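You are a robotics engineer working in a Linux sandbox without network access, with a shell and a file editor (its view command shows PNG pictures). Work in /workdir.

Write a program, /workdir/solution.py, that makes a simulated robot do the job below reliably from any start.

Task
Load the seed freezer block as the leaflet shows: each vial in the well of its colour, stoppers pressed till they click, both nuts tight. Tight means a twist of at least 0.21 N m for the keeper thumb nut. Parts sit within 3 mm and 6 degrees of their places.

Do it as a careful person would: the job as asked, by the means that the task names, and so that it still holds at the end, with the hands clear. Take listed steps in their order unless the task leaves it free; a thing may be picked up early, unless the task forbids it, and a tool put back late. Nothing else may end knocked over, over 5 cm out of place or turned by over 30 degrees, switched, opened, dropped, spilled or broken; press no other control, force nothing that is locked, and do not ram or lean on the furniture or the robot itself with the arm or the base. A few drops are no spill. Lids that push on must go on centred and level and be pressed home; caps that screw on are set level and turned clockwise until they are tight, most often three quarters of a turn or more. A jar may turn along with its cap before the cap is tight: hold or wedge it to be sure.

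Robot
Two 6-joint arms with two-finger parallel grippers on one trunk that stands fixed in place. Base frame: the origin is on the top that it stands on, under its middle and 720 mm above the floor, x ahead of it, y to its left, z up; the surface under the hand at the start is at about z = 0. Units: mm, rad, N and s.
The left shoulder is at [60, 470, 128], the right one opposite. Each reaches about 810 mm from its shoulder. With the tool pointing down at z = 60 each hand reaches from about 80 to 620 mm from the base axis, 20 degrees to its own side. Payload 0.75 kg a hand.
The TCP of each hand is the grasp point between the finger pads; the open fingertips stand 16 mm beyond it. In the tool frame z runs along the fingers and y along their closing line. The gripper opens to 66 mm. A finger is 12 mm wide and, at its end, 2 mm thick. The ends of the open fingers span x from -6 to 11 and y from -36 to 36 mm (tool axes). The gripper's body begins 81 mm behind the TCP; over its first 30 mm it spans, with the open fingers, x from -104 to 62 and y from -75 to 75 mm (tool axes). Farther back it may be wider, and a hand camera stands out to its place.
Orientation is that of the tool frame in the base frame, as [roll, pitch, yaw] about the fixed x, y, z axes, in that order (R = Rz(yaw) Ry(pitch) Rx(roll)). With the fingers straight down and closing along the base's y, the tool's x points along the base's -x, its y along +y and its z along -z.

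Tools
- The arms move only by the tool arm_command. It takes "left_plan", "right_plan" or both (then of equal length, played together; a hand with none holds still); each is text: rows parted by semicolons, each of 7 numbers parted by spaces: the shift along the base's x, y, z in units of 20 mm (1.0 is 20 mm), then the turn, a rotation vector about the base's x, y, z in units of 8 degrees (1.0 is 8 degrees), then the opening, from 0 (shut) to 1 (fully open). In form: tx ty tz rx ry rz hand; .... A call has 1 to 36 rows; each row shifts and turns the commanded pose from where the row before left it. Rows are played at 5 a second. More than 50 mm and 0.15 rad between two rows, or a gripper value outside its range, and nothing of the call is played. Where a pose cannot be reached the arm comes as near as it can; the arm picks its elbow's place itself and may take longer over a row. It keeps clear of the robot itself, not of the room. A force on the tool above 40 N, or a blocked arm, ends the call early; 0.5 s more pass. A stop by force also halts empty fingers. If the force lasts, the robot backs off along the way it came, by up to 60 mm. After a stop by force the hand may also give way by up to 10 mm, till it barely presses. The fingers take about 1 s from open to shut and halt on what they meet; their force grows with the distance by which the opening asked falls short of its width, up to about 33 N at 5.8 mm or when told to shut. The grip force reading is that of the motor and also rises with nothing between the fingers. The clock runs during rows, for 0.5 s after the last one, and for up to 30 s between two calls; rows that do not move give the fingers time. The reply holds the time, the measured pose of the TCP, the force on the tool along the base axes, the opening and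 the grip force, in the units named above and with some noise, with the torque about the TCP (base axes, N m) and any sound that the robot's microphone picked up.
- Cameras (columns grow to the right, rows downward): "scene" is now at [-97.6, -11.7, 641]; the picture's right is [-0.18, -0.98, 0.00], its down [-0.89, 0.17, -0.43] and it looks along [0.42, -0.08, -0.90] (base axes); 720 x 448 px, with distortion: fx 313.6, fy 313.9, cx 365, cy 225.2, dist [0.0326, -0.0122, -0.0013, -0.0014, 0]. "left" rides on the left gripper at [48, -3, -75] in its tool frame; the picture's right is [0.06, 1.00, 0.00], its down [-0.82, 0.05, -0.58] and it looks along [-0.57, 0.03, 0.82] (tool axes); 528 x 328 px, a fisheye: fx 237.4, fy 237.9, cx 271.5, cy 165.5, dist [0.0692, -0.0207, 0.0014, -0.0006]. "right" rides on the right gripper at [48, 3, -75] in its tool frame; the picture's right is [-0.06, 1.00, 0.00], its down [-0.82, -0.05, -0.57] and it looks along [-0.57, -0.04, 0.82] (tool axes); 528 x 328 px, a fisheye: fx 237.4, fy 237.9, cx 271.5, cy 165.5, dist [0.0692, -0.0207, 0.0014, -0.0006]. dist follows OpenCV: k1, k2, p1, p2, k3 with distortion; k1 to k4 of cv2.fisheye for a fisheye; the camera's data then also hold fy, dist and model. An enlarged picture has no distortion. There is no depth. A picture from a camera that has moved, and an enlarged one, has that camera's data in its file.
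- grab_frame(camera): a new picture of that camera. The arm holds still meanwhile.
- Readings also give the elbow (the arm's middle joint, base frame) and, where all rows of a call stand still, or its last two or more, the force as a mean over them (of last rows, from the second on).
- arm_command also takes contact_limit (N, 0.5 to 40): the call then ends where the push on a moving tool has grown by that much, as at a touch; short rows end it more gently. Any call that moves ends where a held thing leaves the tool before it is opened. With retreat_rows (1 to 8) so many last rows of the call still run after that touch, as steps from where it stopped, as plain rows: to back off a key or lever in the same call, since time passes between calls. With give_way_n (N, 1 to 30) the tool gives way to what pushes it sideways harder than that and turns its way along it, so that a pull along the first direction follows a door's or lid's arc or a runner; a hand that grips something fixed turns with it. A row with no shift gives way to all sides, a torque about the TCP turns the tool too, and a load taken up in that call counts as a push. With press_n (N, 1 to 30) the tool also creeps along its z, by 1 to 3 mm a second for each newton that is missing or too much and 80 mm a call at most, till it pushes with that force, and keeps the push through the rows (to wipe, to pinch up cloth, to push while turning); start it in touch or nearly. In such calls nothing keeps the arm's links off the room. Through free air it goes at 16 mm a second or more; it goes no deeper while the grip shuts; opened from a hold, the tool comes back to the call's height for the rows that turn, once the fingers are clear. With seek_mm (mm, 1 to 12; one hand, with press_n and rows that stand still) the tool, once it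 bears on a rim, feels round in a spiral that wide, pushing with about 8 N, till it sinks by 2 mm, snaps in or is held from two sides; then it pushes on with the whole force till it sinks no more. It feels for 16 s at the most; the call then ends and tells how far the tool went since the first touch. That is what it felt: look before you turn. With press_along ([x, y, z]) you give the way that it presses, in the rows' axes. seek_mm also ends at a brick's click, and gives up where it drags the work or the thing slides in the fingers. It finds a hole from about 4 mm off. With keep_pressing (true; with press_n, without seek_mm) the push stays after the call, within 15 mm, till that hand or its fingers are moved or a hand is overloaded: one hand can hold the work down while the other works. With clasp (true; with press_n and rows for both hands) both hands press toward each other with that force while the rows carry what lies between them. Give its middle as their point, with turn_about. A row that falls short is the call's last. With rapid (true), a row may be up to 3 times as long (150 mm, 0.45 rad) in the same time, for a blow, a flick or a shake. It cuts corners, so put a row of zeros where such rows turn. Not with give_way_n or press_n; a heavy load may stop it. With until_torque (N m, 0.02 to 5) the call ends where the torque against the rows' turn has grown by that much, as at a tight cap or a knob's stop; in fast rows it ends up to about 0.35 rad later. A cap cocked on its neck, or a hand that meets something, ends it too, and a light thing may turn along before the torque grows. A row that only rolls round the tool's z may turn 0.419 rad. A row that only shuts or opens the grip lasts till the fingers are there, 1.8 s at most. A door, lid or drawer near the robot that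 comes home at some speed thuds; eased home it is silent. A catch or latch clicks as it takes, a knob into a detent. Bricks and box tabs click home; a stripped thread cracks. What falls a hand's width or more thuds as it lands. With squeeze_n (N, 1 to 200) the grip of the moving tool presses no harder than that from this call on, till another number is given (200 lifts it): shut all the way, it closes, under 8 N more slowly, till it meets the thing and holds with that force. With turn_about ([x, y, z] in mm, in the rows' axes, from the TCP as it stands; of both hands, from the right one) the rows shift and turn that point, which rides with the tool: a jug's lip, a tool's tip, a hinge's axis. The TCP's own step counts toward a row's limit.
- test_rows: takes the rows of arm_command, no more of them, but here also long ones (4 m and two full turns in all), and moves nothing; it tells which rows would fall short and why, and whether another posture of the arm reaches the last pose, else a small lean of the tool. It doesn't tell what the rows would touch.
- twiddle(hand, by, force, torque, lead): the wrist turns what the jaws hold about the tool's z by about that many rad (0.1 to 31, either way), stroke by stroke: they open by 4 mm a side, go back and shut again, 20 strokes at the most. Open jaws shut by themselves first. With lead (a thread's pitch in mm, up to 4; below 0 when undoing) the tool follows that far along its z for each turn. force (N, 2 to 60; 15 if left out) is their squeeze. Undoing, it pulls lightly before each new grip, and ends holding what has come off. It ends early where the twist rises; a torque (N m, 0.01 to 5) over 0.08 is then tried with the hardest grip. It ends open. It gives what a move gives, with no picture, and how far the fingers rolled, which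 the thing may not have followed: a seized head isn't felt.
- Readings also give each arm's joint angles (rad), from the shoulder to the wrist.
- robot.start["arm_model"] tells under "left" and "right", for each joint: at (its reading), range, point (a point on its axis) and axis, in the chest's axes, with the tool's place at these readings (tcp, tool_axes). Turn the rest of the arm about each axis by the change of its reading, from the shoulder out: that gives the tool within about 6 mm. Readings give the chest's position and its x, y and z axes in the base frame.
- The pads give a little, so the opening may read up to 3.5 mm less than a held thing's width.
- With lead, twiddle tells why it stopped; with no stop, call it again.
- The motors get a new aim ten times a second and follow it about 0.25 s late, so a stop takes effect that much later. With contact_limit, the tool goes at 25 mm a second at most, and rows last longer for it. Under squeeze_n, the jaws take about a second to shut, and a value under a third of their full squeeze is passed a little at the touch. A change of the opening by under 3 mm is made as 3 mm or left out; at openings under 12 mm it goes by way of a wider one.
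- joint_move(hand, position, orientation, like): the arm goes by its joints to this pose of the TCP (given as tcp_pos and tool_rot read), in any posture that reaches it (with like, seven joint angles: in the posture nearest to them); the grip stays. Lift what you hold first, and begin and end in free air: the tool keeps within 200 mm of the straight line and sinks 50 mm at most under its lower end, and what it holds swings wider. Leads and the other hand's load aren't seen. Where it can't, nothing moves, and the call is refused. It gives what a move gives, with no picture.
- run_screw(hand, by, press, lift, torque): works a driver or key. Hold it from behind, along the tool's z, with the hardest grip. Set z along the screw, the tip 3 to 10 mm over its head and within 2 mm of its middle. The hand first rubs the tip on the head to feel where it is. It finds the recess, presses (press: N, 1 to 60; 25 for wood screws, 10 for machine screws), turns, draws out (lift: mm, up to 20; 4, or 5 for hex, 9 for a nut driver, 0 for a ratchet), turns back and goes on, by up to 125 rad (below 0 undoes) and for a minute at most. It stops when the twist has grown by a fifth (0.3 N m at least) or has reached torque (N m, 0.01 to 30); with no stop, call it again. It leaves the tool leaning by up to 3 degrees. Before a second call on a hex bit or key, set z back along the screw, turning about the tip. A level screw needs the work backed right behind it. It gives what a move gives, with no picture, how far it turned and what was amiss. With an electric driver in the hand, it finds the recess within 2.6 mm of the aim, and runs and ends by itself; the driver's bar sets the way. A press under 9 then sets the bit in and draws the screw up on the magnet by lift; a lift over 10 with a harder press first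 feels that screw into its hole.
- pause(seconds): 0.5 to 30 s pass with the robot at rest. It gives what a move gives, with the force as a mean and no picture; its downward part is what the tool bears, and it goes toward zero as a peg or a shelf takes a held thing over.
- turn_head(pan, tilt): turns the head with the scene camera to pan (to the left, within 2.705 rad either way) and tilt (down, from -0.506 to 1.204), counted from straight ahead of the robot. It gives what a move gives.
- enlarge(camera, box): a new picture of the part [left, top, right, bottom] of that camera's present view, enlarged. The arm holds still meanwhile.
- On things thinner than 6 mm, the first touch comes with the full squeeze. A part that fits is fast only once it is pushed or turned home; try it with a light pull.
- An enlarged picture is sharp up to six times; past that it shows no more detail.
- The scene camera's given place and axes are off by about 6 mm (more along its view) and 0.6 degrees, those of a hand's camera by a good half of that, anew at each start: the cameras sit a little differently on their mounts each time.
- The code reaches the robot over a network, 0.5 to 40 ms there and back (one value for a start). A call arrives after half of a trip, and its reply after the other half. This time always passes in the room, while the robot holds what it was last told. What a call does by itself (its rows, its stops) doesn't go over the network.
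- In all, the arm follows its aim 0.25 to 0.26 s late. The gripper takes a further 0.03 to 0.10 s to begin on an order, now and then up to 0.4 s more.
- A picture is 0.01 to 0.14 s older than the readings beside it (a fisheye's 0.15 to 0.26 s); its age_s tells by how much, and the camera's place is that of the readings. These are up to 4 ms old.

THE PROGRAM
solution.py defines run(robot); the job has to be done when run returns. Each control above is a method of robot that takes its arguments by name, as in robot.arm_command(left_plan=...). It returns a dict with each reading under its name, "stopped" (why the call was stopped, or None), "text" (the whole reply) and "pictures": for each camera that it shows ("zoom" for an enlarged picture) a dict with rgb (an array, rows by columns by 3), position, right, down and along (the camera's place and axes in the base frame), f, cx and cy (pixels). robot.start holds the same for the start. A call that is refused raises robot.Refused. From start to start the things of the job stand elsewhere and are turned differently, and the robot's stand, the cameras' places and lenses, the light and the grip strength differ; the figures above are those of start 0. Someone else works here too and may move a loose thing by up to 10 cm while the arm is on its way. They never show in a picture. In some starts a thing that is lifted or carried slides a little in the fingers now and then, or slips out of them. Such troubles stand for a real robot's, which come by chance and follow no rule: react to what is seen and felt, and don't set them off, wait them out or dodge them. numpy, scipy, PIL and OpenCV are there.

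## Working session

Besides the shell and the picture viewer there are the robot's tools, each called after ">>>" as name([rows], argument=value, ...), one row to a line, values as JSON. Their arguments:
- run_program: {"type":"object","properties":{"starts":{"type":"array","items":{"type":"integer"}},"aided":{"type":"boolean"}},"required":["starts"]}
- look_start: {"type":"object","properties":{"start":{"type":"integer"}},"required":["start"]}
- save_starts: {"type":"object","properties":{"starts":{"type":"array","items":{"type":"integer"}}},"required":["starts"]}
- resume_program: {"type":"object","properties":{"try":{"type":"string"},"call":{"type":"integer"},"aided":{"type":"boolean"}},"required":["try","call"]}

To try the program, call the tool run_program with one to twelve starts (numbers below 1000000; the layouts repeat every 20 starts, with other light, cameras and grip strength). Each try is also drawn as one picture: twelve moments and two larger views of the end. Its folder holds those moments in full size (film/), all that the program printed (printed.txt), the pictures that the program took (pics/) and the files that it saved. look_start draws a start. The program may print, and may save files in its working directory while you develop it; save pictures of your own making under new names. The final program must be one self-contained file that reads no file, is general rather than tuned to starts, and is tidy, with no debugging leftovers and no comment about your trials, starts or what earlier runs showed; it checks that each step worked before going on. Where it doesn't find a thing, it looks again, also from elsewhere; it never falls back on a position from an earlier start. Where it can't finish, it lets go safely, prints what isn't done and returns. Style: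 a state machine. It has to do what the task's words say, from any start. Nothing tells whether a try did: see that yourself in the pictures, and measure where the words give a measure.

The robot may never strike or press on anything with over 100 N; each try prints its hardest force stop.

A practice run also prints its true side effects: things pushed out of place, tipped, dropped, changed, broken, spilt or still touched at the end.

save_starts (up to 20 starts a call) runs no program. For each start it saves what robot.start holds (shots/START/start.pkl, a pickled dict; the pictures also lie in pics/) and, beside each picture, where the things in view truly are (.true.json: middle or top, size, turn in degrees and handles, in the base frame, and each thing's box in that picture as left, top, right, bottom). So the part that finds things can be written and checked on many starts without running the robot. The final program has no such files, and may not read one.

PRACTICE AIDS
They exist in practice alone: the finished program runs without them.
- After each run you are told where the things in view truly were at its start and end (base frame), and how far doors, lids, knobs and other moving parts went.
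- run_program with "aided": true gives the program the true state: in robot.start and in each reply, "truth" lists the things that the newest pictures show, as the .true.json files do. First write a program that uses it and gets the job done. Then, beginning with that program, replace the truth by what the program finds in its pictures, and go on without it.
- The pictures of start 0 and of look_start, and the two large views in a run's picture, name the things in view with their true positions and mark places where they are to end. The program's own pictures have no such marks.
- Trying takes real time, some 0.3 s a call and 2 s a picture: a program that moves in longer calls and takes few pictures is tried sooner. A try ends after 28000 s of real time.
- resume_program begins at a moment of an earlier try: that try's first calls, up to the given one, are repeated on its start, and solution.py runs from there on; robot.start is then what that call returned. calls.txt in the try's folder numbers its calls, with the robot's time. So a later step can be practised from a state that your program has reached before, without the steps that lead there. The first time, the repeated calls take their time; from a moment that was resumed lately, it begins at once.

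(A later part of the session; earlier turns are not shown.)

```bash
cd /workdir && cat src/40_arm.py src/45_calib.py
```

```text
# ---------------------------------------------------------------- the arms

FULL_OPENING = 66.0

# The joints are springs with dry friction, which grows with the weight that they bear.
STIFFNESS = np.array([150.0, 140.0, 215.0, 40.0, 90.0, 18.0])    # N m / rad
FRICTION = np.array([0.38, 1.2, 1.3, 0.085, 0.33, 0.04])          # N m
FRICTION_SHARE = np.array([0.0, 0.15, 0.0, 0.0, 0.0, 0.0])
UNDERRATED = np.array([0.0, 0.08, 0.0, 0.0, 0.0, 0.0])           # of the weight, what shows in the readings
SAG = np.array([0.0, 0.0028, 0.0016, 0.0, 0.0, 0.0])             # rad / N m of weight


def finger_hulls(width):
    """The corners of the two fingers, in the tool's axes."""
    sections = ((16.0, -4.0, 9.0, 2.5), (-42.0, -18.0, 22.0, 27.0), (-70.0, -18.0, 22.0, 27.0))
    return [np.array([(x, side * (width / 2 + y), z) for z, back, front, thick in sections
                      for x in (back, front) for y in (0, thick)]) for side in (-1, 1)]


class Arm:
    """Moves one arm by its true tool pose, which is the reading corrected by the calibration."""

    # Calibration: joint offsets (6), give of the joints under their load (6), camera mount (6).
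    USUAL = np.r_[np.zeros(9), 0.004, 0.0055, np.zeros(7)]
    SPREAD = np.array([0.012, 0.012, 0.015, 0.035, 0.035, 0.035,
                       1e-5, 0.001, 0.002, 0.004, 0.004, 1e-5,
                       2.5, 2.5, 2.5, 0.006, 0.006, 0.006])

    def __init__(self, robot, side):
        self.robot, self.side, self.reply = robot, side, robot.start
        self.kin = Kinematics(robot.start["arm_model"][side], robot.start["chest position"])
        self.lens = robot.start["pictures"][side]
        self.mount = inverse(self.reading()) @ camera_pose(self.lens)
        self.errors = self.USUAL.copy()
        self.opening = min(self.read("grip_width"), FULL_OPENING)
        self.feel_aim()

    # readings

    def read(self, name):
        return self.reply[f"{self.side}_{name}"]

    def reading(self):
        return pose(self.read("tcp_pos"), Rotation.from_euler("xyz", self.read("tool_rot")).as_matrix())

    def motors(self):
        return self.kin.joints(self.reading())

    def motor_torques(self):
        """What the motors give beyond holding the arm's weight."""
        q = self.motors()
        wrist = self.kin.links(q)[1]
        return (UNDERRATED * self.kin.weight_torques(q) - self.kin.axes(q)[0] @ self.read("torque")
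                - self.kin.torques(q, wrist, np.array(self.read("wrist_force"))))

    # calibration

    def joint_errors(self, q, errors):
        return errors[:6] + errors[6:12] * self.kin.weight_torques(q)

    def true_tool(self, motors):
        return self.kin.tool(motors + self.joint_errors(motors, self.errors))

    def true_camera(self, motors, errors):
        return self.kin.tool(motors + self.joint_errors(motors, errors)) @ self.mount @ small_pose(errors[12:])

    def camera_mount(self):
        return self.mount @ small_pose(self.errors[12:])

    def tool(self):
        return self.true_tool(self.motors())

    def motors_for(self, tool):
        q = self.kin.joints(tool)
        return q - self.joint_errors(q - self.joint_errors(q, self.errors), self.errors)

    # pictures

    def look(self, points):
        """An enlarged picture of some points."""
        tool = self.tool()
        camera = tool @ self.camera_mount()
        box = box_around(self.lens, carry(inverse(camera), points))
        view = View(self.robot.enlarge(camera=self.side, box=box)["pictures"]["zoom"], camera)
        view.covered = view.outline([carry(tool, hull) for hull in finger_hulls(self.read("grip_width"))], 3)
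        return view

    # motion

    def call(self, control, **arguments):
        self.reply = getattr(self.robot, control)(**arguments)
        return self.reply["stopped"]

    def friction(self, q):
        return FRICTION + FRICTION_SHARE * np.abs(self.kin.weight_torques(q))

    def command(self, q, torques):
        """The commanded joint angles with which the motors give these torques at these angles."""
        return q + torques / STIFFNESS - SAG * self.kin.weight_torques(q)

    def drag(self):
        """The part of the springs' torques that friction can bear."""
        q = self.motors()
        return np.clip((self.aim - self.command(q, 0)) * STIFFNESS, -self.friction(q), self.friction(q))

    def feel_aim(self):
        """Tells the command from the motors' torques, after the robot has set it by itself."""
        self.aim = self.command(self.motors(), self.motor_torques())

    def play(self, commands, **options):
        """Plays commanded joint angles, one set a row. Returns why it was stopped, if it was."""
        rows, last = [], self.kin.tool(self.aim)
        for tool in self.kin.tool(np.array(commands)):
            step = np.r_[tool[:3, 3] - last[:3, 3], turn_vector(tool[:3, :3] @ last[:3, :3].T)]
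            parts = int(max(np.linalg.norm(step[:3]) / 49, np.linalg.norm(step[3:]) / 0.145)) + 1
            row = np.r_[step[:3] / parts / 20, np.degrees(step[3:]) / parts / 8, self.opening / FULL_OPENING]
            rows += [" ".join(f"{v:.5f}" for v in row)] * parts
            last = tool
        for first in range(0, len(rows), 36):
            stopped = self.call("arm_command", **{f"{self.side}_plan": "; ".join(rows[first:first + 36])}, **options)
            if stopped:
                self.feel_aim()
                return stopped
        self.aim = np.array(commands[-1])
        return None

    def follow(self, tools, push=None, **options):
        """Goes through poses, leading each joint by as much as its friction holds it back.

        Without push the way is free. With it, the tool may bear on something, with these
        forces (one for all poses, or one for each).
        """
        tools, q, drag, commands = np.array(tools), self.motors(), self.drag(), []
        forces = np.broadcast_to(0.0 if push is None else push, (len(tools), 3))
        for goal, tool, force in zip(self.motors_for(tools), tools, forces):
            drag = np.clip(drag + 8 * STIFFNESS * (goal - q), -self.friction(goal), self.friction(goal))
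            commands.append(self.command(goal, drag + self.kin.torques(goal, tool[:3, 3], force)))
            q = goal
        stopped = self.play(commands + commands[-1:], **options)
        if push is None and not stopped:
            self.aim = self.command(self.motors(), self.drag())
        return stopped

    def move(self, goal, step=12.0, **options):
        return self.follow(line(self.tool(), goal, step), **options)

    def settle(self, goal, sideways=0.5, upright=1.5, point=(0, 0, 0), tries=5):
        """Brings a point of the tool to where it is at the goal."""
        for _ in range(tries):
            miss = carry(self.tool(), point) - carry(goal, point)
            if np.linalg.norm(miss[:2]) < sideways and abs(miss[2]) < upright:
                break
            self.move(goal, 8.0)

    def wait(self, rows=1, **options):
        """Keeps the command, while the fingers go to their opening."""
        plan = "; ".join([f"0 0 0 0 0 0 {self.opening / FULL_OPENING:.4f}"] * rows)
        return self.call("arm_command", **{f"{self.side}_plan": plan}, **options)

    def open_to(self, width, rows=1, **options):
        self.opening = float(np.clip(width, 0, FULL_OPENING))
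        return self.wait(rows, **options)


class Calibration:
    """Fits the arms' errors, the scene camera's pose and the block's pose to all views of the rings."""

    SCENE_SPREAD = np.array([5.0, 5.0, 7.0, 0.009, 0.009, 0.009])
    SLOP = np.diag(np.array([0.35, 0.35, 0.35, 0.002, 0.002, 0.002]) ** 2)

    def __init__(self, arms):
        self.arms = list(arms)
        self.scene_error = np.zeros(6)
        self.block_places = []      # x, y and yaw; one more whenever the block turns out to have moved
        self.sightings = {source: [] for source in (*self.arms, "scene")}

    @property
    def block(self):
        return flat_pose(*self.block_places[-1])

    def new_block_place(self, where):
        self.block_places.append(np.array([where[0, 3], where[1, 3], yaw_of(where)]))

    def add(self, source, told, view, fit):
        """A sighting of the block. Told are an arm's motor angles, or the scene camera's given pose."""
        spread = np.linalg.inv(fit.information + 1e-4 * np.eye(6)) + self.SLOP
        self.sightings[source].append((told, inverse(view.camera) @ fit.pose, len(self.block_places) - 1,
                                       np.linalg.inv(np.linalg.cholesky(spread))))

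    def misses(self, source, errors, places):
        if not self.sightings[source]:
            return np.zeros((0, 6))
        told, seen, place, whiten = (np.array(column) for column in zip(*self.sightings[source]))
        cameras = told @ small_pose(errors) if source == "scene" else source.true_camera(told, errors)
        x, y, yaw = places[place].T
        blocks = pose(np.column_stack([x, y, 0 * x]), about(2, yaw))
        return (whiten @ pose_vector(inverse(blocks) @ cameras @ seen)[..., None])[..., 0]

    def solve(self):
        sources = [*self.arms, "scene"]
        values = np.concatenate([*(arm.errors for arm in self.arms), self.scene_error, *self.block_places])
        usual = np.concatenate([*(arm.USUAL for arm in self.arms), np.zeros(6), *self.block_places])
        spread = np.concatenate([*(arm.SPREAD for arm in self.arms), self.SCENE_SPREAD,
                                 np.tile([200.0, 200.0, 2.0], len(self.block_places))])

        def all_misses(v):
            *errors, places = np.split(v, [18, 36, 42])
            return np.vstack([self.misses(s, e, places.reshape(-1, 3)) for s, e in zip(sources, errors)])

        for _ in range(3):
            misses = all_misses(values)
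            weights = np.repeat(1 / np.sqrt(1 + (misses ** 2).sum(1) / 30), 6)
            slopes = np.column_stack([(all_misses(values + 1e-3 * step) - misses).ravel() / 1e-3 * weights
                                      for step in np.diag(spread)])
            values = values - spread * np.linalg.solve(
                slopes.T @ slopes + np.eye(len(values)), slopes.T @ (misses.ravel() * weights) + (values - usual) / spread)
        self.arms[0].errors, self.arms[1].errors, self.scene_error, places = np.split(values, [18, 36, 42])
        self.block_places = list(places.reshape(-1, 3))


def calibration_poses(arm, block, count):
    """Poses above the studs' height from which the hand camera sees the rings, chosen to tell the most."""
    random = np.random.default_rng(0)
    centre, n = block[:3, 3] + BLOCK_TOP * UP, 3000
    places = centre + np.column_stack([random.uniform(-220, 220, (n, 2)), random.uniform(120, 190, n)])
    heading = np.arctan2(*(places - arm.kin.shoulder)[:, 1::-1].T)
    rotations = (about(2, heading) @ about(0, random.uniform(-0.25, 0.25, n))
                 @ about(1, np.pi - random.uniform(-0.15, 0.45, n)) @ about(2, random.uniform(-2.4, 2.4, n)))
    tools = pose(places, rotations)
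    q = arm.kin.joints(tools)
    rings = carry(block, [(*well, BLOCK_TOP) for well in WELLS.values()])
    local = carry(inverse(tools @ arm.mount), rings)
    pixels = lens_pixels(arm.lens, local) / arm.lens["rgb"].shape[1::-1]
    distance = np.linalg.norm(local.mean(1), axis=1)
    good = ((arm.kin.slack(q) > 0.05) & (q[:, 2] > 0.7) & (np.abs(pixels[..., 0] - 0.5) < 0.3).all(1)
            & (pixels[..., 1] > 0.03).all(1) & (pixels[..., 1] < 0.62).all(1) & (distance < 330)
            & (places[:, 0] < 480) & (np.hypot(*places[:, :2].T) > 185))
    q, tools, distance = q[good], tools[good], distance[good]
    cameras = arm.true_camera(q, arm.USUAL)
    slopes = np.stack([pose_vector(inverse(block) @ arm.true_camera(q, arm.USUAL + 1e-3 * step) @ inverse(cameras) @ block)
                       for step in np.diag(arm.SPREAD)], -1) / 1e-3
    slopes /= np.array([0.4, 0.4, 0.5, 0.005, 0.005, 0.003])[:, None] * (distance / 200)[:, None, None] ** 2
    gains, known, chosen = np.swapaxes(slopes, 1, 2) @ slopes, np.eye(len(arm.SPREAD)), []
    for _ in range(min(count, len(q))):
        chosen.append(np.linalg.slogdet(known + gains)[1].argmax())
        known = known + gains[chosen[-1]]
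    return tools[sorted(chosen, key=lambda i: q[i, 5])]
```

```bash
cd /workdir && cat src/50_world.py src/55_scan.py
```

```text
# ---------------------------------------------------------------- what stands on the table

class Solid:
    """A box with rounded upright corners; all corner, it is a cylinder. A clear one hides nothing."""

    def __init__(self, where, half, low, high, corner=0.0, clear=False):
        self.pose = where @ pose((0, 0, (low + high) / 2))
        self.core = np.array([half[0] - corner, half[1] - corner, (high - low) / 2])
        self.corner, self.clear = corner, clear

    def distance(self, points):
        x, y, z = np.moveaxis(np.abs((points - self.pose[:3, 3]) @ self.pose[:3, :3]) - self.core, -1, 0)
        flat = np.hypot(np.maximum(x, 0), np.maximum(y, 0)) + np.minimum(np.maximum(x, y), 0) - self.corner
        return np.hypot(np.maximum(flat, 0), np.maximum(z, 0)) + np.minimum(np.maximum(flat, z), 0)

    def hull(self):
        rim = circle_points(self.corner, 0, 12 if self.corner else 1)
        return carry(self.pose, (box_hull(self.core, -self.core[2], self.core[2])[:, None] + rim).reshape(-1, 3))


def cylinder(where, radius, low, high, clear=False):
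    return Solid(where, (radius, radius), low, high, radius, clear)


def solids_of(kind, where):
    """The simple bodies that a thing is made of."""
    if kind == "block":
        studs = [cylinder(where @ flat_pose(*stud), *part) for stud in STUDS
                 for part in ((6.0, BLOCK_TOP, STUD_SHOULDER), (3.0, STUD_SHOULDER, STUD_TOP))]
        return [Solid(where, BLOCK_HALF, 0, BLOCK_TOP), *studs]
    if kind == "plate":
        return [Solid(where, PLATE_HALF, 0, PLATE_THICKNESS, clear=True),
                Solid(where, HANDLE_HALF, PLATE_THICKNESS, HEIGHTS["plate"])]
    if kind == "rack":
        return [Solid(where, RACK_HALF, 0, RACK_TOP)]
    if kind == "leaflet":
        sheet = where @ pose(rotation=about(1, LEAFLET_LEAN))
        return [Solid(sheet, (2, LEAFLET_HALF[0]), 0, 2 * LEAFLET_HALF[1]),
                Solid(where @ pose((150, 0, 0)), (150, LEAFLET_HALF[0]), 0, 5)]
    return [cylinder(where, *part) for part in SHAPES[kind]]


def robot_solids(arms):
    """The foot and the leaning pole of the scene camera, and the bases of the arms."""
    origin, pole = pose(), pose((0, 0, 150), about(1, -0.18))
    bases = [cylinder(flat_pose(*arm.kin.shoulder[:2]), *part) for arm in arms
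             for part in ((107, 0, 14), (72, 0, 90), (55, 0, 160))]
    return [cylinder(origin, 55, 0, 65), Solid(origin, (38, 38), 0, 95, 6), cylinder(origin, 34, 0, 160),
            cylinder(pole, 22, 0, 420, clear=True), *bases]


def hulls_of(solids):
    return [solid.hull() for solid in solids if not solid.clear]


def distance_to(solids, points):
    points = np.asarray(points, float)
    return np.min([np.full(points.shape[:-1], np.inf)] + [solid.distance(points) for solid in solids], 0)


@dataclass(eq=False)
class Part:
    kind: str
    pose: np.ndarray
    colour: str = None      # of a vial's label

    @property
    def name(self):
        return f"{self.colour} {self.kind}" if self.colour else self.kind

    @property
    def middle(self):
        return carry(self.pose, HEIGHTS[self.kind] / 2 * UP)

    def solids(self):
        return solids_of(self.kind, self.pose)


class World:
    """Where everything was seen last."""

    def __init__(self, arms):
        self.robot_solids = robot_solids(arms)
        self.places = {}        # the poses of the block, the rack and the leaflet
        self.loose = []
        self.seated = []        # their poses are in the block's axes

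    @property
    def block(self):
        return self.places["block"]

    def load_solids(self):
        return [solid for part in self.seated for solid in solids_of(part.kind, self.block @ part.pose)]

    def solids(self, without=()):
        """All obstacles but for some places, given by name, and some loose parts."""
        return (self.robot_solids + self.load_solids()
                + [solid for kind, where in self.places.items() if kind not in without for solid in solids_of(kind, where)]
                + [solid for part in self.loose if part not in without for solid in part.solids()])

    def update(self, scan):
        """Takes in what a picture shows. A part that isn't found stays unless its place is plainly empty."""
        found = scan.parts()

        def replaced(old):
            return any(new.name == old.name and (old.kind not in ("stopper", "nut"))
                       or np.linalg.norm(new.middle - old.middle) < 20 for new in found)

        self.loose = found + [old for old in self.loose if not replaced(old) and not scan.bare(old)]


# ---------------------------------------------------------------- finding things

SHADES = {name: code for code, name in enumerate(["other", "hidden", "table", "wood", "grey", "white", *TINTS])}
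GRID_STEP = 3.0
GRID = np.stack(np.meshgrid(np.arange(-90, 780, GRID_STEP), np.arange(-660, 660, GRID_STEP), [0.0], indexing="ij"),
                -1)[:, :, 0]


def shade_table():
    """The shade of each colour, for chromas from -2 to 2 in steps of 0.02."""
    tones = np.stack(np.meshgrid(*[np.linspace(-2, 2, 201)] * 2, indexing="ij"), -1) - GREY
    table = np.zeros(tones.shape[:2], np.uint8)
    for name, tint in {"table": chroma(TABLE_COLOUR), "wood": WOOD, **TINTS}.items():
        size, way = np.linalg.norm(tint - GREY), unit(tint - GREY)
        along, across = tones @ way, np.abs(tones @ [-way[1], way[0]])
        table[(along > 0.55 * size) & (along < 1.55 * size) & (across < 0.07 + 0.15 * along)] = SHADES[name]
    table[np.linalg.norm(tones - [0.03, -0.02], axis=-1) < 0.15] = SHADES["grey"]
    return table


SHADE_TABLE = shade_table()


def shades_of(view):
    """Sorts a picture's pixels by colour, with the table as the measure of the light."""
    few = view.rgb[::5, ::5]
    red, blue = np.moveaxis(chroma(few), -1, 0)
    teal = (red > -0.5) & (red < -0.12) & (np.abs(blue + 0.1) < 0.18) & (view.covered[::5, ::5] == 0)
    gains = TABLE_COLOUR / np.median(few[teal], 0) if teal.mean() > 0.02 else 1.0
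    rgb = view.rgb * np.float32(gains)
    red, blue = np.moveaxis(np.clip(np.round(chroma(rgb) / 0.02) + 100, 0, 200).astype(np.uint8), -1, 0)
    shades = SHADE_TABLE[red, blue]
    shades[rgb.max(-1) < 0.3 * TABLE_COLOUR[1]] = SHADES["grey"]
    shades[(shades == SHADES["grey"]) & (rgb[..., 1] > 1.2 * TABLE_COLOUR[1])] = SHADES["white"]
    shades[view.covered > 0] = SHADES["hidden"]
    return shades


def peaks(score, least, most):
    """The places of the highest peaks of a score on the grid."""
    score = ndimage.uniform_filter(score.astype(np.float32), 3)
    places = []
    while len(places) < most and score.max() > least:
        places.append(GRID[np.unravel_index(score.argmax(), score.shape)])
        score[np.linalg.norm(GRID - places[-1], axis=-1) < 18] = 0
    return places


def best_placing(probes, yaws):
    """The flat pose at which probes, each a map on the grid and a point of the body, have their highest mean."""
    best, pad = (-np.inf, None), 80
    maps = {id(values): np.pad(values.astype(np.float32), pad) for values, _ in probes}
    for yaw in yaws:
        total = 0
        for values, point in probes:
            row, column = pad + np.round(about(2, yaw)[:2, :2] @ point / GRID_STEP).astype(int)
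            total = total + maps[id(values)][row:row + len(GRID), column:column + GRID.shape[1]]
        if total.max() > best[0] * len(probes):
            best = total.max() / len(probes), flat_pose(*GRID[np.unravel_index(total.argmax(), total.shape)][:2], yaw)
    return best


def border_probes(values, half, gap):
    """Probes that ask for a map's values just inside a rectangle's border and for none just outside."""
    spots = np.array([(x, y) for x in (-1, -0.5, 0, 0.5, 1) for y in (-1, 1)] + [(-1, 0), (1, 0)])
    outward, rest = np.trunc(spots), 1 - values
    return ([(values, spot * half - gap * way) for spot, way in zip(spots, outward)]
            + [(rest, spot * half + gap * way) for spot, way in zip(spots, outward)])


class Scan:
    """Searches a wide picture for things: by their colours first, then by their outlines."""

    def __init__(self, view, world):
        self.view, self.world = view, world
        self.shades = shades_of(view)
        self.covered = view.covered
        self.toward = unit((view.eye - GRID) * [1, 1, 0])

    def shade_at(self, points):
        pixels = self.view.pixels(points)
        column, row = np.moveaxis(np.clip(pixels.round(), 0, self.view.size - 1).astype(np.int32), -1, 0)
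        return np.where(self.view.inside(pixels), self.shades[row, column], SHADES["hidden"])

    def layer(self, name, z):
        """A map of where a shade is seen, if it lies at some height."""
        return (self.shade_at(GRID + z * UP) == SHADES[name]).astype(np.float32)

    def girdle(self, radius, angles, heights):
        """For each place on the grid, the shades on a cylinder there; the angle 0 faces the camera."""
        return np.array([self.shade_at(GRID + radius * self.toward @ about(2, angle) + z * UP)
                         for angle in angles for z in heights])

    def hide(self, solids):
        mask = self.view.outline(hulls_of(solids), 2)
        self.covered = self.covered | mask
        self.shades[mask > 0] = SHADES["hidden"]

    def bare(self, part):
        """Whether the table shows where a part should be."""
        points = part.middle + circle_points(5, 0.25 * HEIGHTS[part.kind], 8)
        return np.mean(self.shade_at(points) == SHADES["table"]) > 0.8

    # the things that stay

    def block(self):
        level = self.shade_at(GRID + BLOCK_TOP * UP)
        radii = GRID_STEP * np.hypot(*np.mgrid[-7:8, -7:8])
        ring = ((radii > 12.5) & (radii < 20.5)).astype(np.float32)
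        probes = [(cv2.filter2D((level == SHADES[name]).astype(np.float32), -1, ring / ring.sum()), WELLS[name])
                  for name in TINTS]
        score, where = best_placing(probes, np.radians(np.arange(0, 360, 3)))
        return where if score > 0.15 else None

    def rack(self):
        score, where = best_placing(border_probes(ndimage.uniform_filter(self.layer("wood", RACK_TOP), 3), RACK_HALF, 5),
                                    np.radians(np.arange(0, 180, 2)))
        return where if score > 0.7 else None

    def leaflet(self):
        paper = ndimage.uniform_filter(self.layer("white", 0), 3)
        table, half = 1 - paper, LEAFLET_HALF[0]
        foot = np.linspace(-0.95, 0.95, 12) * half
        probes = ([(paper, (7, y)) for y in foot] + [(table, (-7, y)) for y in foot]
                  + [(values, (x, side * (half + out))) for x in (15, 30) for side in (-1, 1)
                     for values, out in ((paper, -9), (table, 15))])
        score, where = best_placing(probes, np.radians(np.arange(-40, 41, 1.5)))
        return where if score > 0.72 else None

    # the loose parts

    def fit(self, kind, where, reach):
        spread = [8, 8, 0.5, 0.002, 0.002, 0.1 if kind == "plate" else 0.001]
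        return locate(self.view, OUTLINES[kind], where, reach, spread, self.covered)

    def floor(self, place):
        """The height at which a part stands at a place."""
        rack = self.world.places.get("rack")
        return RACK_FLOOR * bool(rack is not None and solids_of("rack", rack)[0].distance(place + 5 * UP) < 0)

    def vials(self, free):
        labels = self.girdle(12, np.linspace(-0.9, 0.9, 5), (26, 34, 42, 50))
        for colour in TINTS:
            for place in peaks((labels == SHADES[colour]).mean(0) * free, 0.35, 3):
                fit = self.fit("vial", pose(place + self.floor(place) * UP), 8)
                if fit.share > 0.5:
                    yield Part("vial", fit.pose, colour)
                    break

    def cartridges(self, free):
        side = np.isin(self.girdle(12, (-0.7, 0, 0.7), (6, 16, 62)), [SHADES["white"], SHADES["grey"]]).mean(0)
        top = (self.girdle(7, np.arange(6) * np.pi / 3, [HEIGHTS["cartridge"]]) == SHADES["white"]).mean(0)
        fits = [self.fit("cartridge", pose(place + self.floor(place) * UP), 8)
                for place in peaks(side * top * free, 0.55, 8)]
        best = max(fits, key=lambda fit: fit.count, default=None)
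        if best and best.share > 0.6:
            yield Part("cartridge", best.pose)

    def plates(self, free):
        light = self.view.colours(GRID + 19 * UP).mean(-1)
        dark = (light < 0.8 * ndimage.uniform_filter(light, 21)) * self.layer("grey", 19) * free
        dark, rest = ndimage.uniform_filter(dark, 3), 1 - ndimage.uniform_filter(dark, 3)
        probes = ([(dark, (x, 0)) for x in np.linspace(-28, 28, 8)]
                  + [(rest, (x, y)) for x in (-20, 0, 20) for y in (-24, 24)] + [(rest, (x, 0)) for x in (-52, 52)])
        score, where = best_placing(probes, np.radians(np.arange(0, 180, 6)))
        if score > 0.8:
            fits = [self.fit("plate", where @ flat_pose(0, 0, yaw), 12) for yaw in np.radians(np.arange(-18, 19, 4))]
            best = max(fits, key=lambda fit: fit.count)
            if best.share > 0.5:
                yield Part("plate", best.pose)

    def caps(self, free):
        """Stoppers and nuts; a nut has a dark hole."""
        angles = np.arange(8) * np.pi / 4
        top = self.girdle(8, angles, [17])
        score = (top == SHADES["grey"]).sum(0) / np.maximum((top != SHADES["hidden"]).sum(0), 5)
        score -= 0.6 * (self.girdle(24, angles, [12]) == SHADES["grey"]).mean(0)
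        for place in peaks(score * free, 0.55, 20):
            fit = self.fit("nut", pose(place), 6)
            hole, face = (self.view.colours(carry(fit.pose, circle_points(r, 15, 8))).mean(-1) for r in (1.2, 7))
            kind = "nut" if np.median(hole) < 0.62 * np.median(face) else "stopper"
            if kind == "stopper":
                fit = self.fit(kind, pose(place), 6)
            if fit.share > 0.6 and fit.count > 40:
                yield Part(kind, fit.pose)

    def parts(self):
        """All loose parts in sight. Each hides what lies behind it from the searches that follow."""
        fixed = self.world.solids(without=["rack", *self.world.loose])
        on_table = ndimage.uniform_filter(self.layer("table", 0) + 0.5 * self.layer("wood", 0), 25) > 0.25
        free = on_table & (distance_to(fixed, GRID + 3 * UP) > 8)
        self.hide(self.world.robot_solids + self.world.load_solids() + solids_of("block", self.world.block))
        found = []
        for search in (self.vials, self.cartridges, self.plates, self.caps):
            for part in search(free):
                found.append(part)
                self.hide(part.solids())
                free = free & (distance_to(part.solids(), GRID + 3 * UP) > 8)
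        return found
```

```bash
cd /workdir && cat dev/hooks.py dev/lib.py dev/sv.py dev/t5.py dev/t6.py dev/t7.py dev/show.py dev/s1.py
```

```text
# ---- development only
import pickle as _pickle, time as _time, base64 as _b64, zlib as _zlib, io as _io
np.set_printoptions(precision=2, suppress=True, linewidth=170)
_LOG=[]; _SPY=[None]; _STATE=None
def dbg(*a):
    with open('dbg.txt','a') as f: print('[%d]'%(_SPY[0].n if _SPY[0] else 0),*a,file=f)
class Spy:
    def __init__(s,r): s._r=r; s.start=r.start; s.Refused=r.Refused; s.n=0; s.truth=r.start.get('truth'); s.t=0; _SPY[0]=s
    def __getattr__(s,name):
        fn=getattr(s._r,name)
        def call(**k):
            r=fn(**k); s.n+=1
            if r.get('truth'): s.truth=r['truth']
            s.t=r.get('t',s.t)
            _LOG.append((s.n,name,k,{a:v for a,v in r.items() if a!='pictures'}))
            if r.get('stopped'): dbg('STOPPED',name,r['stopped'])
            return r
        return call
class _P(_pickle.Pickler):
    def persistent_id(s,o):
        if isinstance(o,Spy): return 'robot'
        if isinstance(o,type) and o.__name__ in globals() and globals()[o.__name__] is o and o.__module__==Spy.__module__: return 'class '+o.__name__
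    def reducer_override(s,o):
        if type(o).__module__==Spy.__module__ and not isinstance(o,(type,Spy)) and hasattr(o,'__dict__') and not callable(o): return (_new,(type(o).__name__,),o.__dict__)
        return NotImplemented
def _new(name): return object.__new__(globals()[name])
class _P(_pickle.Pickler):
    def persistent_id(s,o):
        if isinstance(o,Spy): return 'robot'
        if o is _new: return 'new'
        if isinstance(o,np.ndarray) and o.dtype==np.uint8 and o.ndim==3: return ('img',o.shape)
    def reducer_override(s,o):
        if type(o).__name__ in globals() and globals()[type(o).__name__] is type(o) and type(o).__module__==Spy.__module__: return (_new,(type(o).__name__,),o.__dict__)
        return NotImplemented
class _U(_pickle.Unpickler):
    def persistent_load(s,i): return _SPY[0] if i=='robot' else _new if i=='new' else np.zeros(i[1],np.uint8)
def checkpoint(name,obj):
    with open('ck_%s_%d.pkl'%(name,_SPY[0].n),'wb') as f: _P(f).dump((_SPY[0].n,obj))
def restore():
    n,obj=_U(_io.BytesIO(_zlib.decompress(_b64.b64decode(_STATE)))).load(); _SPY[0].n=n; return obj
def save_log(r):
    _pickle.dump(_LOG,open('calls.pkl','wb')); _pickle.dump(r.start,open('start.pkl','wb'))
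def keep(name,view,**k):
    _pickle.dump(dict(f=view.f,centre=view.centre,camera=view.camera,rgb=view.rgb.astype(np.uint8),covered=view.covered,**k),open('v_%03d_%s.pkl'%(_SPY[0].n,name),'wb'))
def joint_line(arm,tool,step=0.09):
    q0,q1=arm.kin.joints(arm.tool()),arm.kin.joints(tool)
    n=int(np.ceil((np.abs(q1-q0)*[1.4,1.4,1.2,1,1,0.8]).max()/step))+1
    return arm.kin.tool(q0+np.arange(1,n+1)[:,None]/n*(q1-q0))
def park(arm):
    return arm.follow(joint_line(arm,pose((290,arm.kin.shoulder[1],230),tool_rotation(0,0))))
def true_block(robot):
    b=[t for t in robot.truth if 'block' in t['name']][0]; return flat_pose(*b['centre'][:2],np.radians(b['yaw']))
def ring_points(block): return carry(block,box_corners((100,55),BLOCK_TOP))
def sight(arm,cal,reach=30):
    v=arm.look(ring_points(cal.block))
    f=locate(v,block_outline,cal.block,reach,[10,10,10,.07,.07,.07],v.covered)
    f=fit_outline(v,block_outline,f.pose,[10,10,10,.07,.07,.07],v.covered,4)
    return v,f
def pv(T): return pose_vector(T)*[1,1,1,57.3,57.3,57.3]
def part_points(kind,where,m=14):
    return carry(where,box_hull((14+m,14+m),-m/2,HEIGHTS[kind]+m/2))
def see(a,kind,where,reach,spread,name):
    v=a.look(part_points(kind,where,reach))
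    f=locate(v,OUTLINES[kind],where,reach,spread,v.covered)
    keep(name,v,where=where,fit=f.pose,kind=kind,tool=a.tool(),width=a.read('grip_width')); dbg(name,pv(inverse(where)@f.pose),'%.2f'%f.share,f.count)
    return f
def heading(a,p): return np.arctan2(*(p-a.kin.shoulder)[1::-1])
def state(a,tag,blk,target):
    P=a.tool()@a.held; dbg(tag,'bottom-target',P[:3,3]-target,'lean %.1f'%np.degrees(lean_of(P)),'F',a.read('wrist_force'),'w',a.read('grip_width'),[k for k in a.reply if 'sound' in k or 'heard' in k],[l for l in a.reply['text'].split('\n') if not l.startswith(('left','right','chest','head','t:'))])
def plate_points(W): return carry(W,box_hull(PLATE_HALF+6,0,23))
def seep(a,W,reach,spread,name,pts=None):
    v=a.look(plate_points(W) if pts is None else pts)
    f=locate(v,plate_outline,W,reach,spread,v.covered); f=fit_outline(v,plate_outline,f.pose,spread,v.covered,4)
    keep(name,v,where=W,fit=f.pose,kind='plate',tool=a.tool(),width=a.read('grip_width')); dbg(name,pv(inverse(W)@f.pose),'%.2f'%f.share,f.count)
    return v,f
import sys,pickle,glob,json
exec(''.join(open(f).read() for f in sorted(glob.glob('/workdir/src/*.py'))))
np.set_printoptions(precision=2, suppress=True, linewidth=190)
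class R: pass
def load(run):
    r=R(); r.start=pickle.load(open(run+'/start.pkl','rb')); return r,pickle.load(open(run+'/calls.pkl','rb'))
def picture(path):
    p=json.load(open(path.replace('.png','.json'))); p['rgb']=cv2.imread(path)[...,::-1].copy(); return p
def draw(view,pts,img,col=(255,0,0),k=1):
    for u in view.pixels(pts): cv2.circle(img,tuple(int(x) for x in ((u+.5)*k-.5)*16),8,col,-1,cv2.LINE_AA,4)
def save(name,img): cv2.imwrite('/workdir/tmp/'+name+'.png',np.clip(img,0,255).astype(np.uint8)[...,::-1])
def sheet(imgs,cols):
    h=max(i.shape[0] for i in imgs); w=max(i.shape[1] for i in imgs); rows=(len(imgs)+cols-1)//cols
    S=np.zeros((h*rows,w*cols,3),np.uint8)
    for n,i in enumerate(imgs): S[n//cols*h:n//cols*h+i.shape[0],n%cols*w:n%cols*w+i.shape[1]]=np.clip(i,0,255)
    return S
exec(open('/workdir/dev/lib.py').read())
def surveys():
    return {int(f.split('start')[1].split('/')[0]):f for f in sorted(glob.glob('/workdir/runs/02[123]_start*/survey.pkl'))}
def survey_view(n):
    d=pickle.load(open(surveys()[n],'rb')); m=mosaic(d['full'],d['tiles']); return View(m,camera_pose(m)),d
def topview(v,z,step=2.,x=(-100,820),y=(-720,720)):
    X,Y=np.meshgrid(np.arange(x[1],x[0],-step),np.arange(y[1],y[0],-step),indexing='ij')
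    return v.colours(np.stack([X,Y,0*X+z],-1))
exec(open('/workdir/dev/sv.py').read())
import time
def alltruth(n,d):
    T={}
    for L in [d['truths'][0],d['start']['truth']]+[json.load(open(f)) for f in glob.glob('/workdir/shots/%d/pics/*.true.json'%(n%20))]:
        for t in (L if isinstance(L,list) else L['things']):
            if 'centre' in t: T[(t['name'],tuple(t['centre']))]=t
    return list(T.values())
def world_of(n):
    v,d=survey_view(n); r=R(); r.start=d['start']; arms=[Arm(r,s) for s in('left','right')]; w=World(arms)
    s=Scan(v,w); B=s.block(); f=locate(v,block_outline,B,8,[10,10,10,.03,.03,.05],v.covered)
    T=alltruth(n,d); t=[t for t in T if 'block' in t['name']][0]; B=flat_pose(*t['centre'][:2],np.radians(t['yaw']))
    v.camera=B@inverse(f.pose)@v.camera; w.places['block']=B
    s=Scan(v,w); w.places['rack']=s.rack(); w.places['leaflet']=s.leaflet(); w.places={k:p for k,p in w.places.items() if p is not None}
    w.update(s); return v,arms,w,T,f,s
if __name__=='__main__':
  ims=[]
  for n in [int(a) for a in sys.argv[1:]] or sorted(surveys()):
    t0=time.time(); v,arms,w,T,f,s=world_of(n)
    cnt={k:sum(p.kind==k for p in w.loose) for k in OUTLINES}; miss=[]; errs=[]
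    for t in T:
        k=[k for k in OUTLINES if k in t['name']]
        if not k: continue
        e=min([np.linalg.norm(p.pose[:2,3]-t['centre'][:2]) for p in w.loose if p.kind==k[0]]+[99])
        if e>8: miss.append((k[0],t['centre'][:2]))
        else: errs.append(e)
    print(n,'%.1fs'%(time.time()-t0),'blk %.2f'%f.share,list(w.places)[1:],list(cnt.values()),'err %.1f'%max(errs),'miss',miss)
    im=np.clip(v.rgb*1.2,0,255).astype(np.uint8)
    for so in w.solids():
        cv2.polylines(im,[cv2.convexHull(v.pixels(so.hull()).astype(np.int32))],True,(255,0,255),2)
    for p in w.loose: cv2.putText(im,(p.colour or p.kind)[:3],tuple(int(x) for x in v.pixels(p.middle)+[20,0]),0,1,(255,255,0),2)
    ims.append(cv2.resize(im[100:1150,250:1850],None,fx=.5,fy=.5,interpolation=cv2.INTER_AREA))
    pickle.dump((w.places,[(p.kind,p.pose,p.colour) for p in w.loose]),open('/workdir/tmp/world_%d.pkl'%n,'wb'))
  save('a',sheet(ims[:6],2))
exec(open('/workdir/dev/t5.py').read().split("if __name__")[0])
PAL=np.array([(0,0,0),(40,40,90),(0,90,90),(160,120,60),(128,128,128),(255,255,255),(150,0,200),(255,130,0),(255,150,190),(255,0,0),(0,60,255),(255,255,0),(0,200,0)],np.uint8)
ims=[]
for n in [int(a) for a in sys.argv[1:]]:
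    v,arms,w,T,f,s=world_of(n); s=Scan(v,w)
    for t in T:
        k=[k for k in OUTLINES if k in t['name']]
        if not k: continue
        k=k[0]; e=min([np.linalg.norm(p.pose[:2,3]-t['centre'][:2]) for p in w.loose if p.kind==k]+[99])
        if e<8: continue
        P=flat_pose(*t['centre'][:2],np.radians(t['yaw'])); f=s.fit(k,P,5); c=v.pixels(carry(P,HEIGHTS[k]/2*UP)); r=170 if k=='plate' else 60
        M=np.array([[100/r,0,100-c[0]*100/r],[0,100/r,100-c[1]*100/r]]); im=np.clip(v.rgb*1.3,0,255).astype(np.uint8)
        a=cv2.warpAffine(im,M,(200,200)); b=cv2.warpAffine(PAL[s.shades],M,(200,200),flags=0)
        rows,px,_=outline_in_view(v,OUTLINES[k],f.pose)
        for u in px@M[:,:2].T+M[:,2]: cv2.circle(a,tuple(int(x) for x in u),0,(255,0,0),-1)
        cv2.putText(a,'%d %.2f %d'%(n,f.share,f.count),(2,12),0,.45,(255,255,0),1); ims.append(np.vstack([a,b]))
save('a',sheet(ims[:24],8))
exec(open('/workdir/dev/t5.py').read().split("if __name__")[0])
_fit=Scan.fit; _bp=best_placing; _pk=peaks
def fit(s,kind,where,reach):
    f=_fit(s,kind,where,reach)
    if kind in('vial','cartridge','plate'): print('   ',kind,where[:2,3],'->',f.pose[:2,3],'%.2f'%f.share,f.count)
    return f
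def best_placing(p,y):
    r=_bp(p,y); print('   placing %.2f'%r[0],r[1][:2,3],round(np.degrees(yaw_of(r[1])))); return r
Scan.fit=fit
for n in [int(a) for a in sys.argv[1:]]: print(n); world_of(n)
exec(open('/workdir/dev/lib.py').read())
def loadview(f):
    d=pickle.load(open(f,'rb')); v=object.__new__(View); v.rgb=d['rgb'].astype(np.float32); v.f=d['f']; v.centre=d['centre']; v.camera=d['camera']; v.covered=d['covered']; v.size=np.array(v.rgb.shape[1::-1]); return v,d
def overlay(f,size=400):
    v,d=loadview(f); k=size/v.size[0]; img=cv2.resize(d['rgb'],None,fx=k,fy=k,interpolation=cv2.INTER_AREA if k<1 else cv2.INTER_CUBIC)
    img=(255*(img/255.)**.7).astype(np.uint8)
    cs,_=cv2.findContours(cv2.resize(v.covered,img.shape[1::-1],interpolation=cv2.INTER_NEAREST),cv2.RETR_LIST,cv2.CHAIN_APPROX_SIMPLE); cv2.drawContours(img,cs,-1,(255,255,0),1)
    if 'fit' in d:
        o=OUTLINES.get(d['kind'],block_outline); rows,px,n=outline_in_view(v,o,d['fit']); draw(v,carry(d['fit'],rows[:,:3]),img,(255,0,0),k)
    for P in d.get('marks',[]): draw(v,P,img,(0,255,255),k)
    cv2.putText(img,f.split('/')[-1][2:-4],(3,14),0,.45,(255,255,255),1)
    return img
if __name__=='__main__':
    size,cols=int(sys.argv[1]),int(sys.argv[2])
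    save('a',sheet([overlay(f,size) for f in sys.argv[3:]],cols))
def run(robot):
    robot=Spy(robot); arms=[Arm(robot,s) for s in('left','right')]
    for a in arms: park(a)
    r=robot.turn_head(pan=0.0,tilt=1.0)
    full=robot.grab_frame(camera='scene')['pictures']['scene']; truths=[robot.truth]
    tiles=[]
    for top in (60,178,296):
        for left in (75,265,455):
            tiles.append(robot.enlarge(camera='scene',box=[left,top,left+200,top+125])['pictures']['zoom']); truths.append(robot.truth)
    _pickle.dump(dict(full=full,tiles=tiles,truths=truths,start=robot.start,head=list(r['pictures'])),open('survey.pkl','wb'))
```

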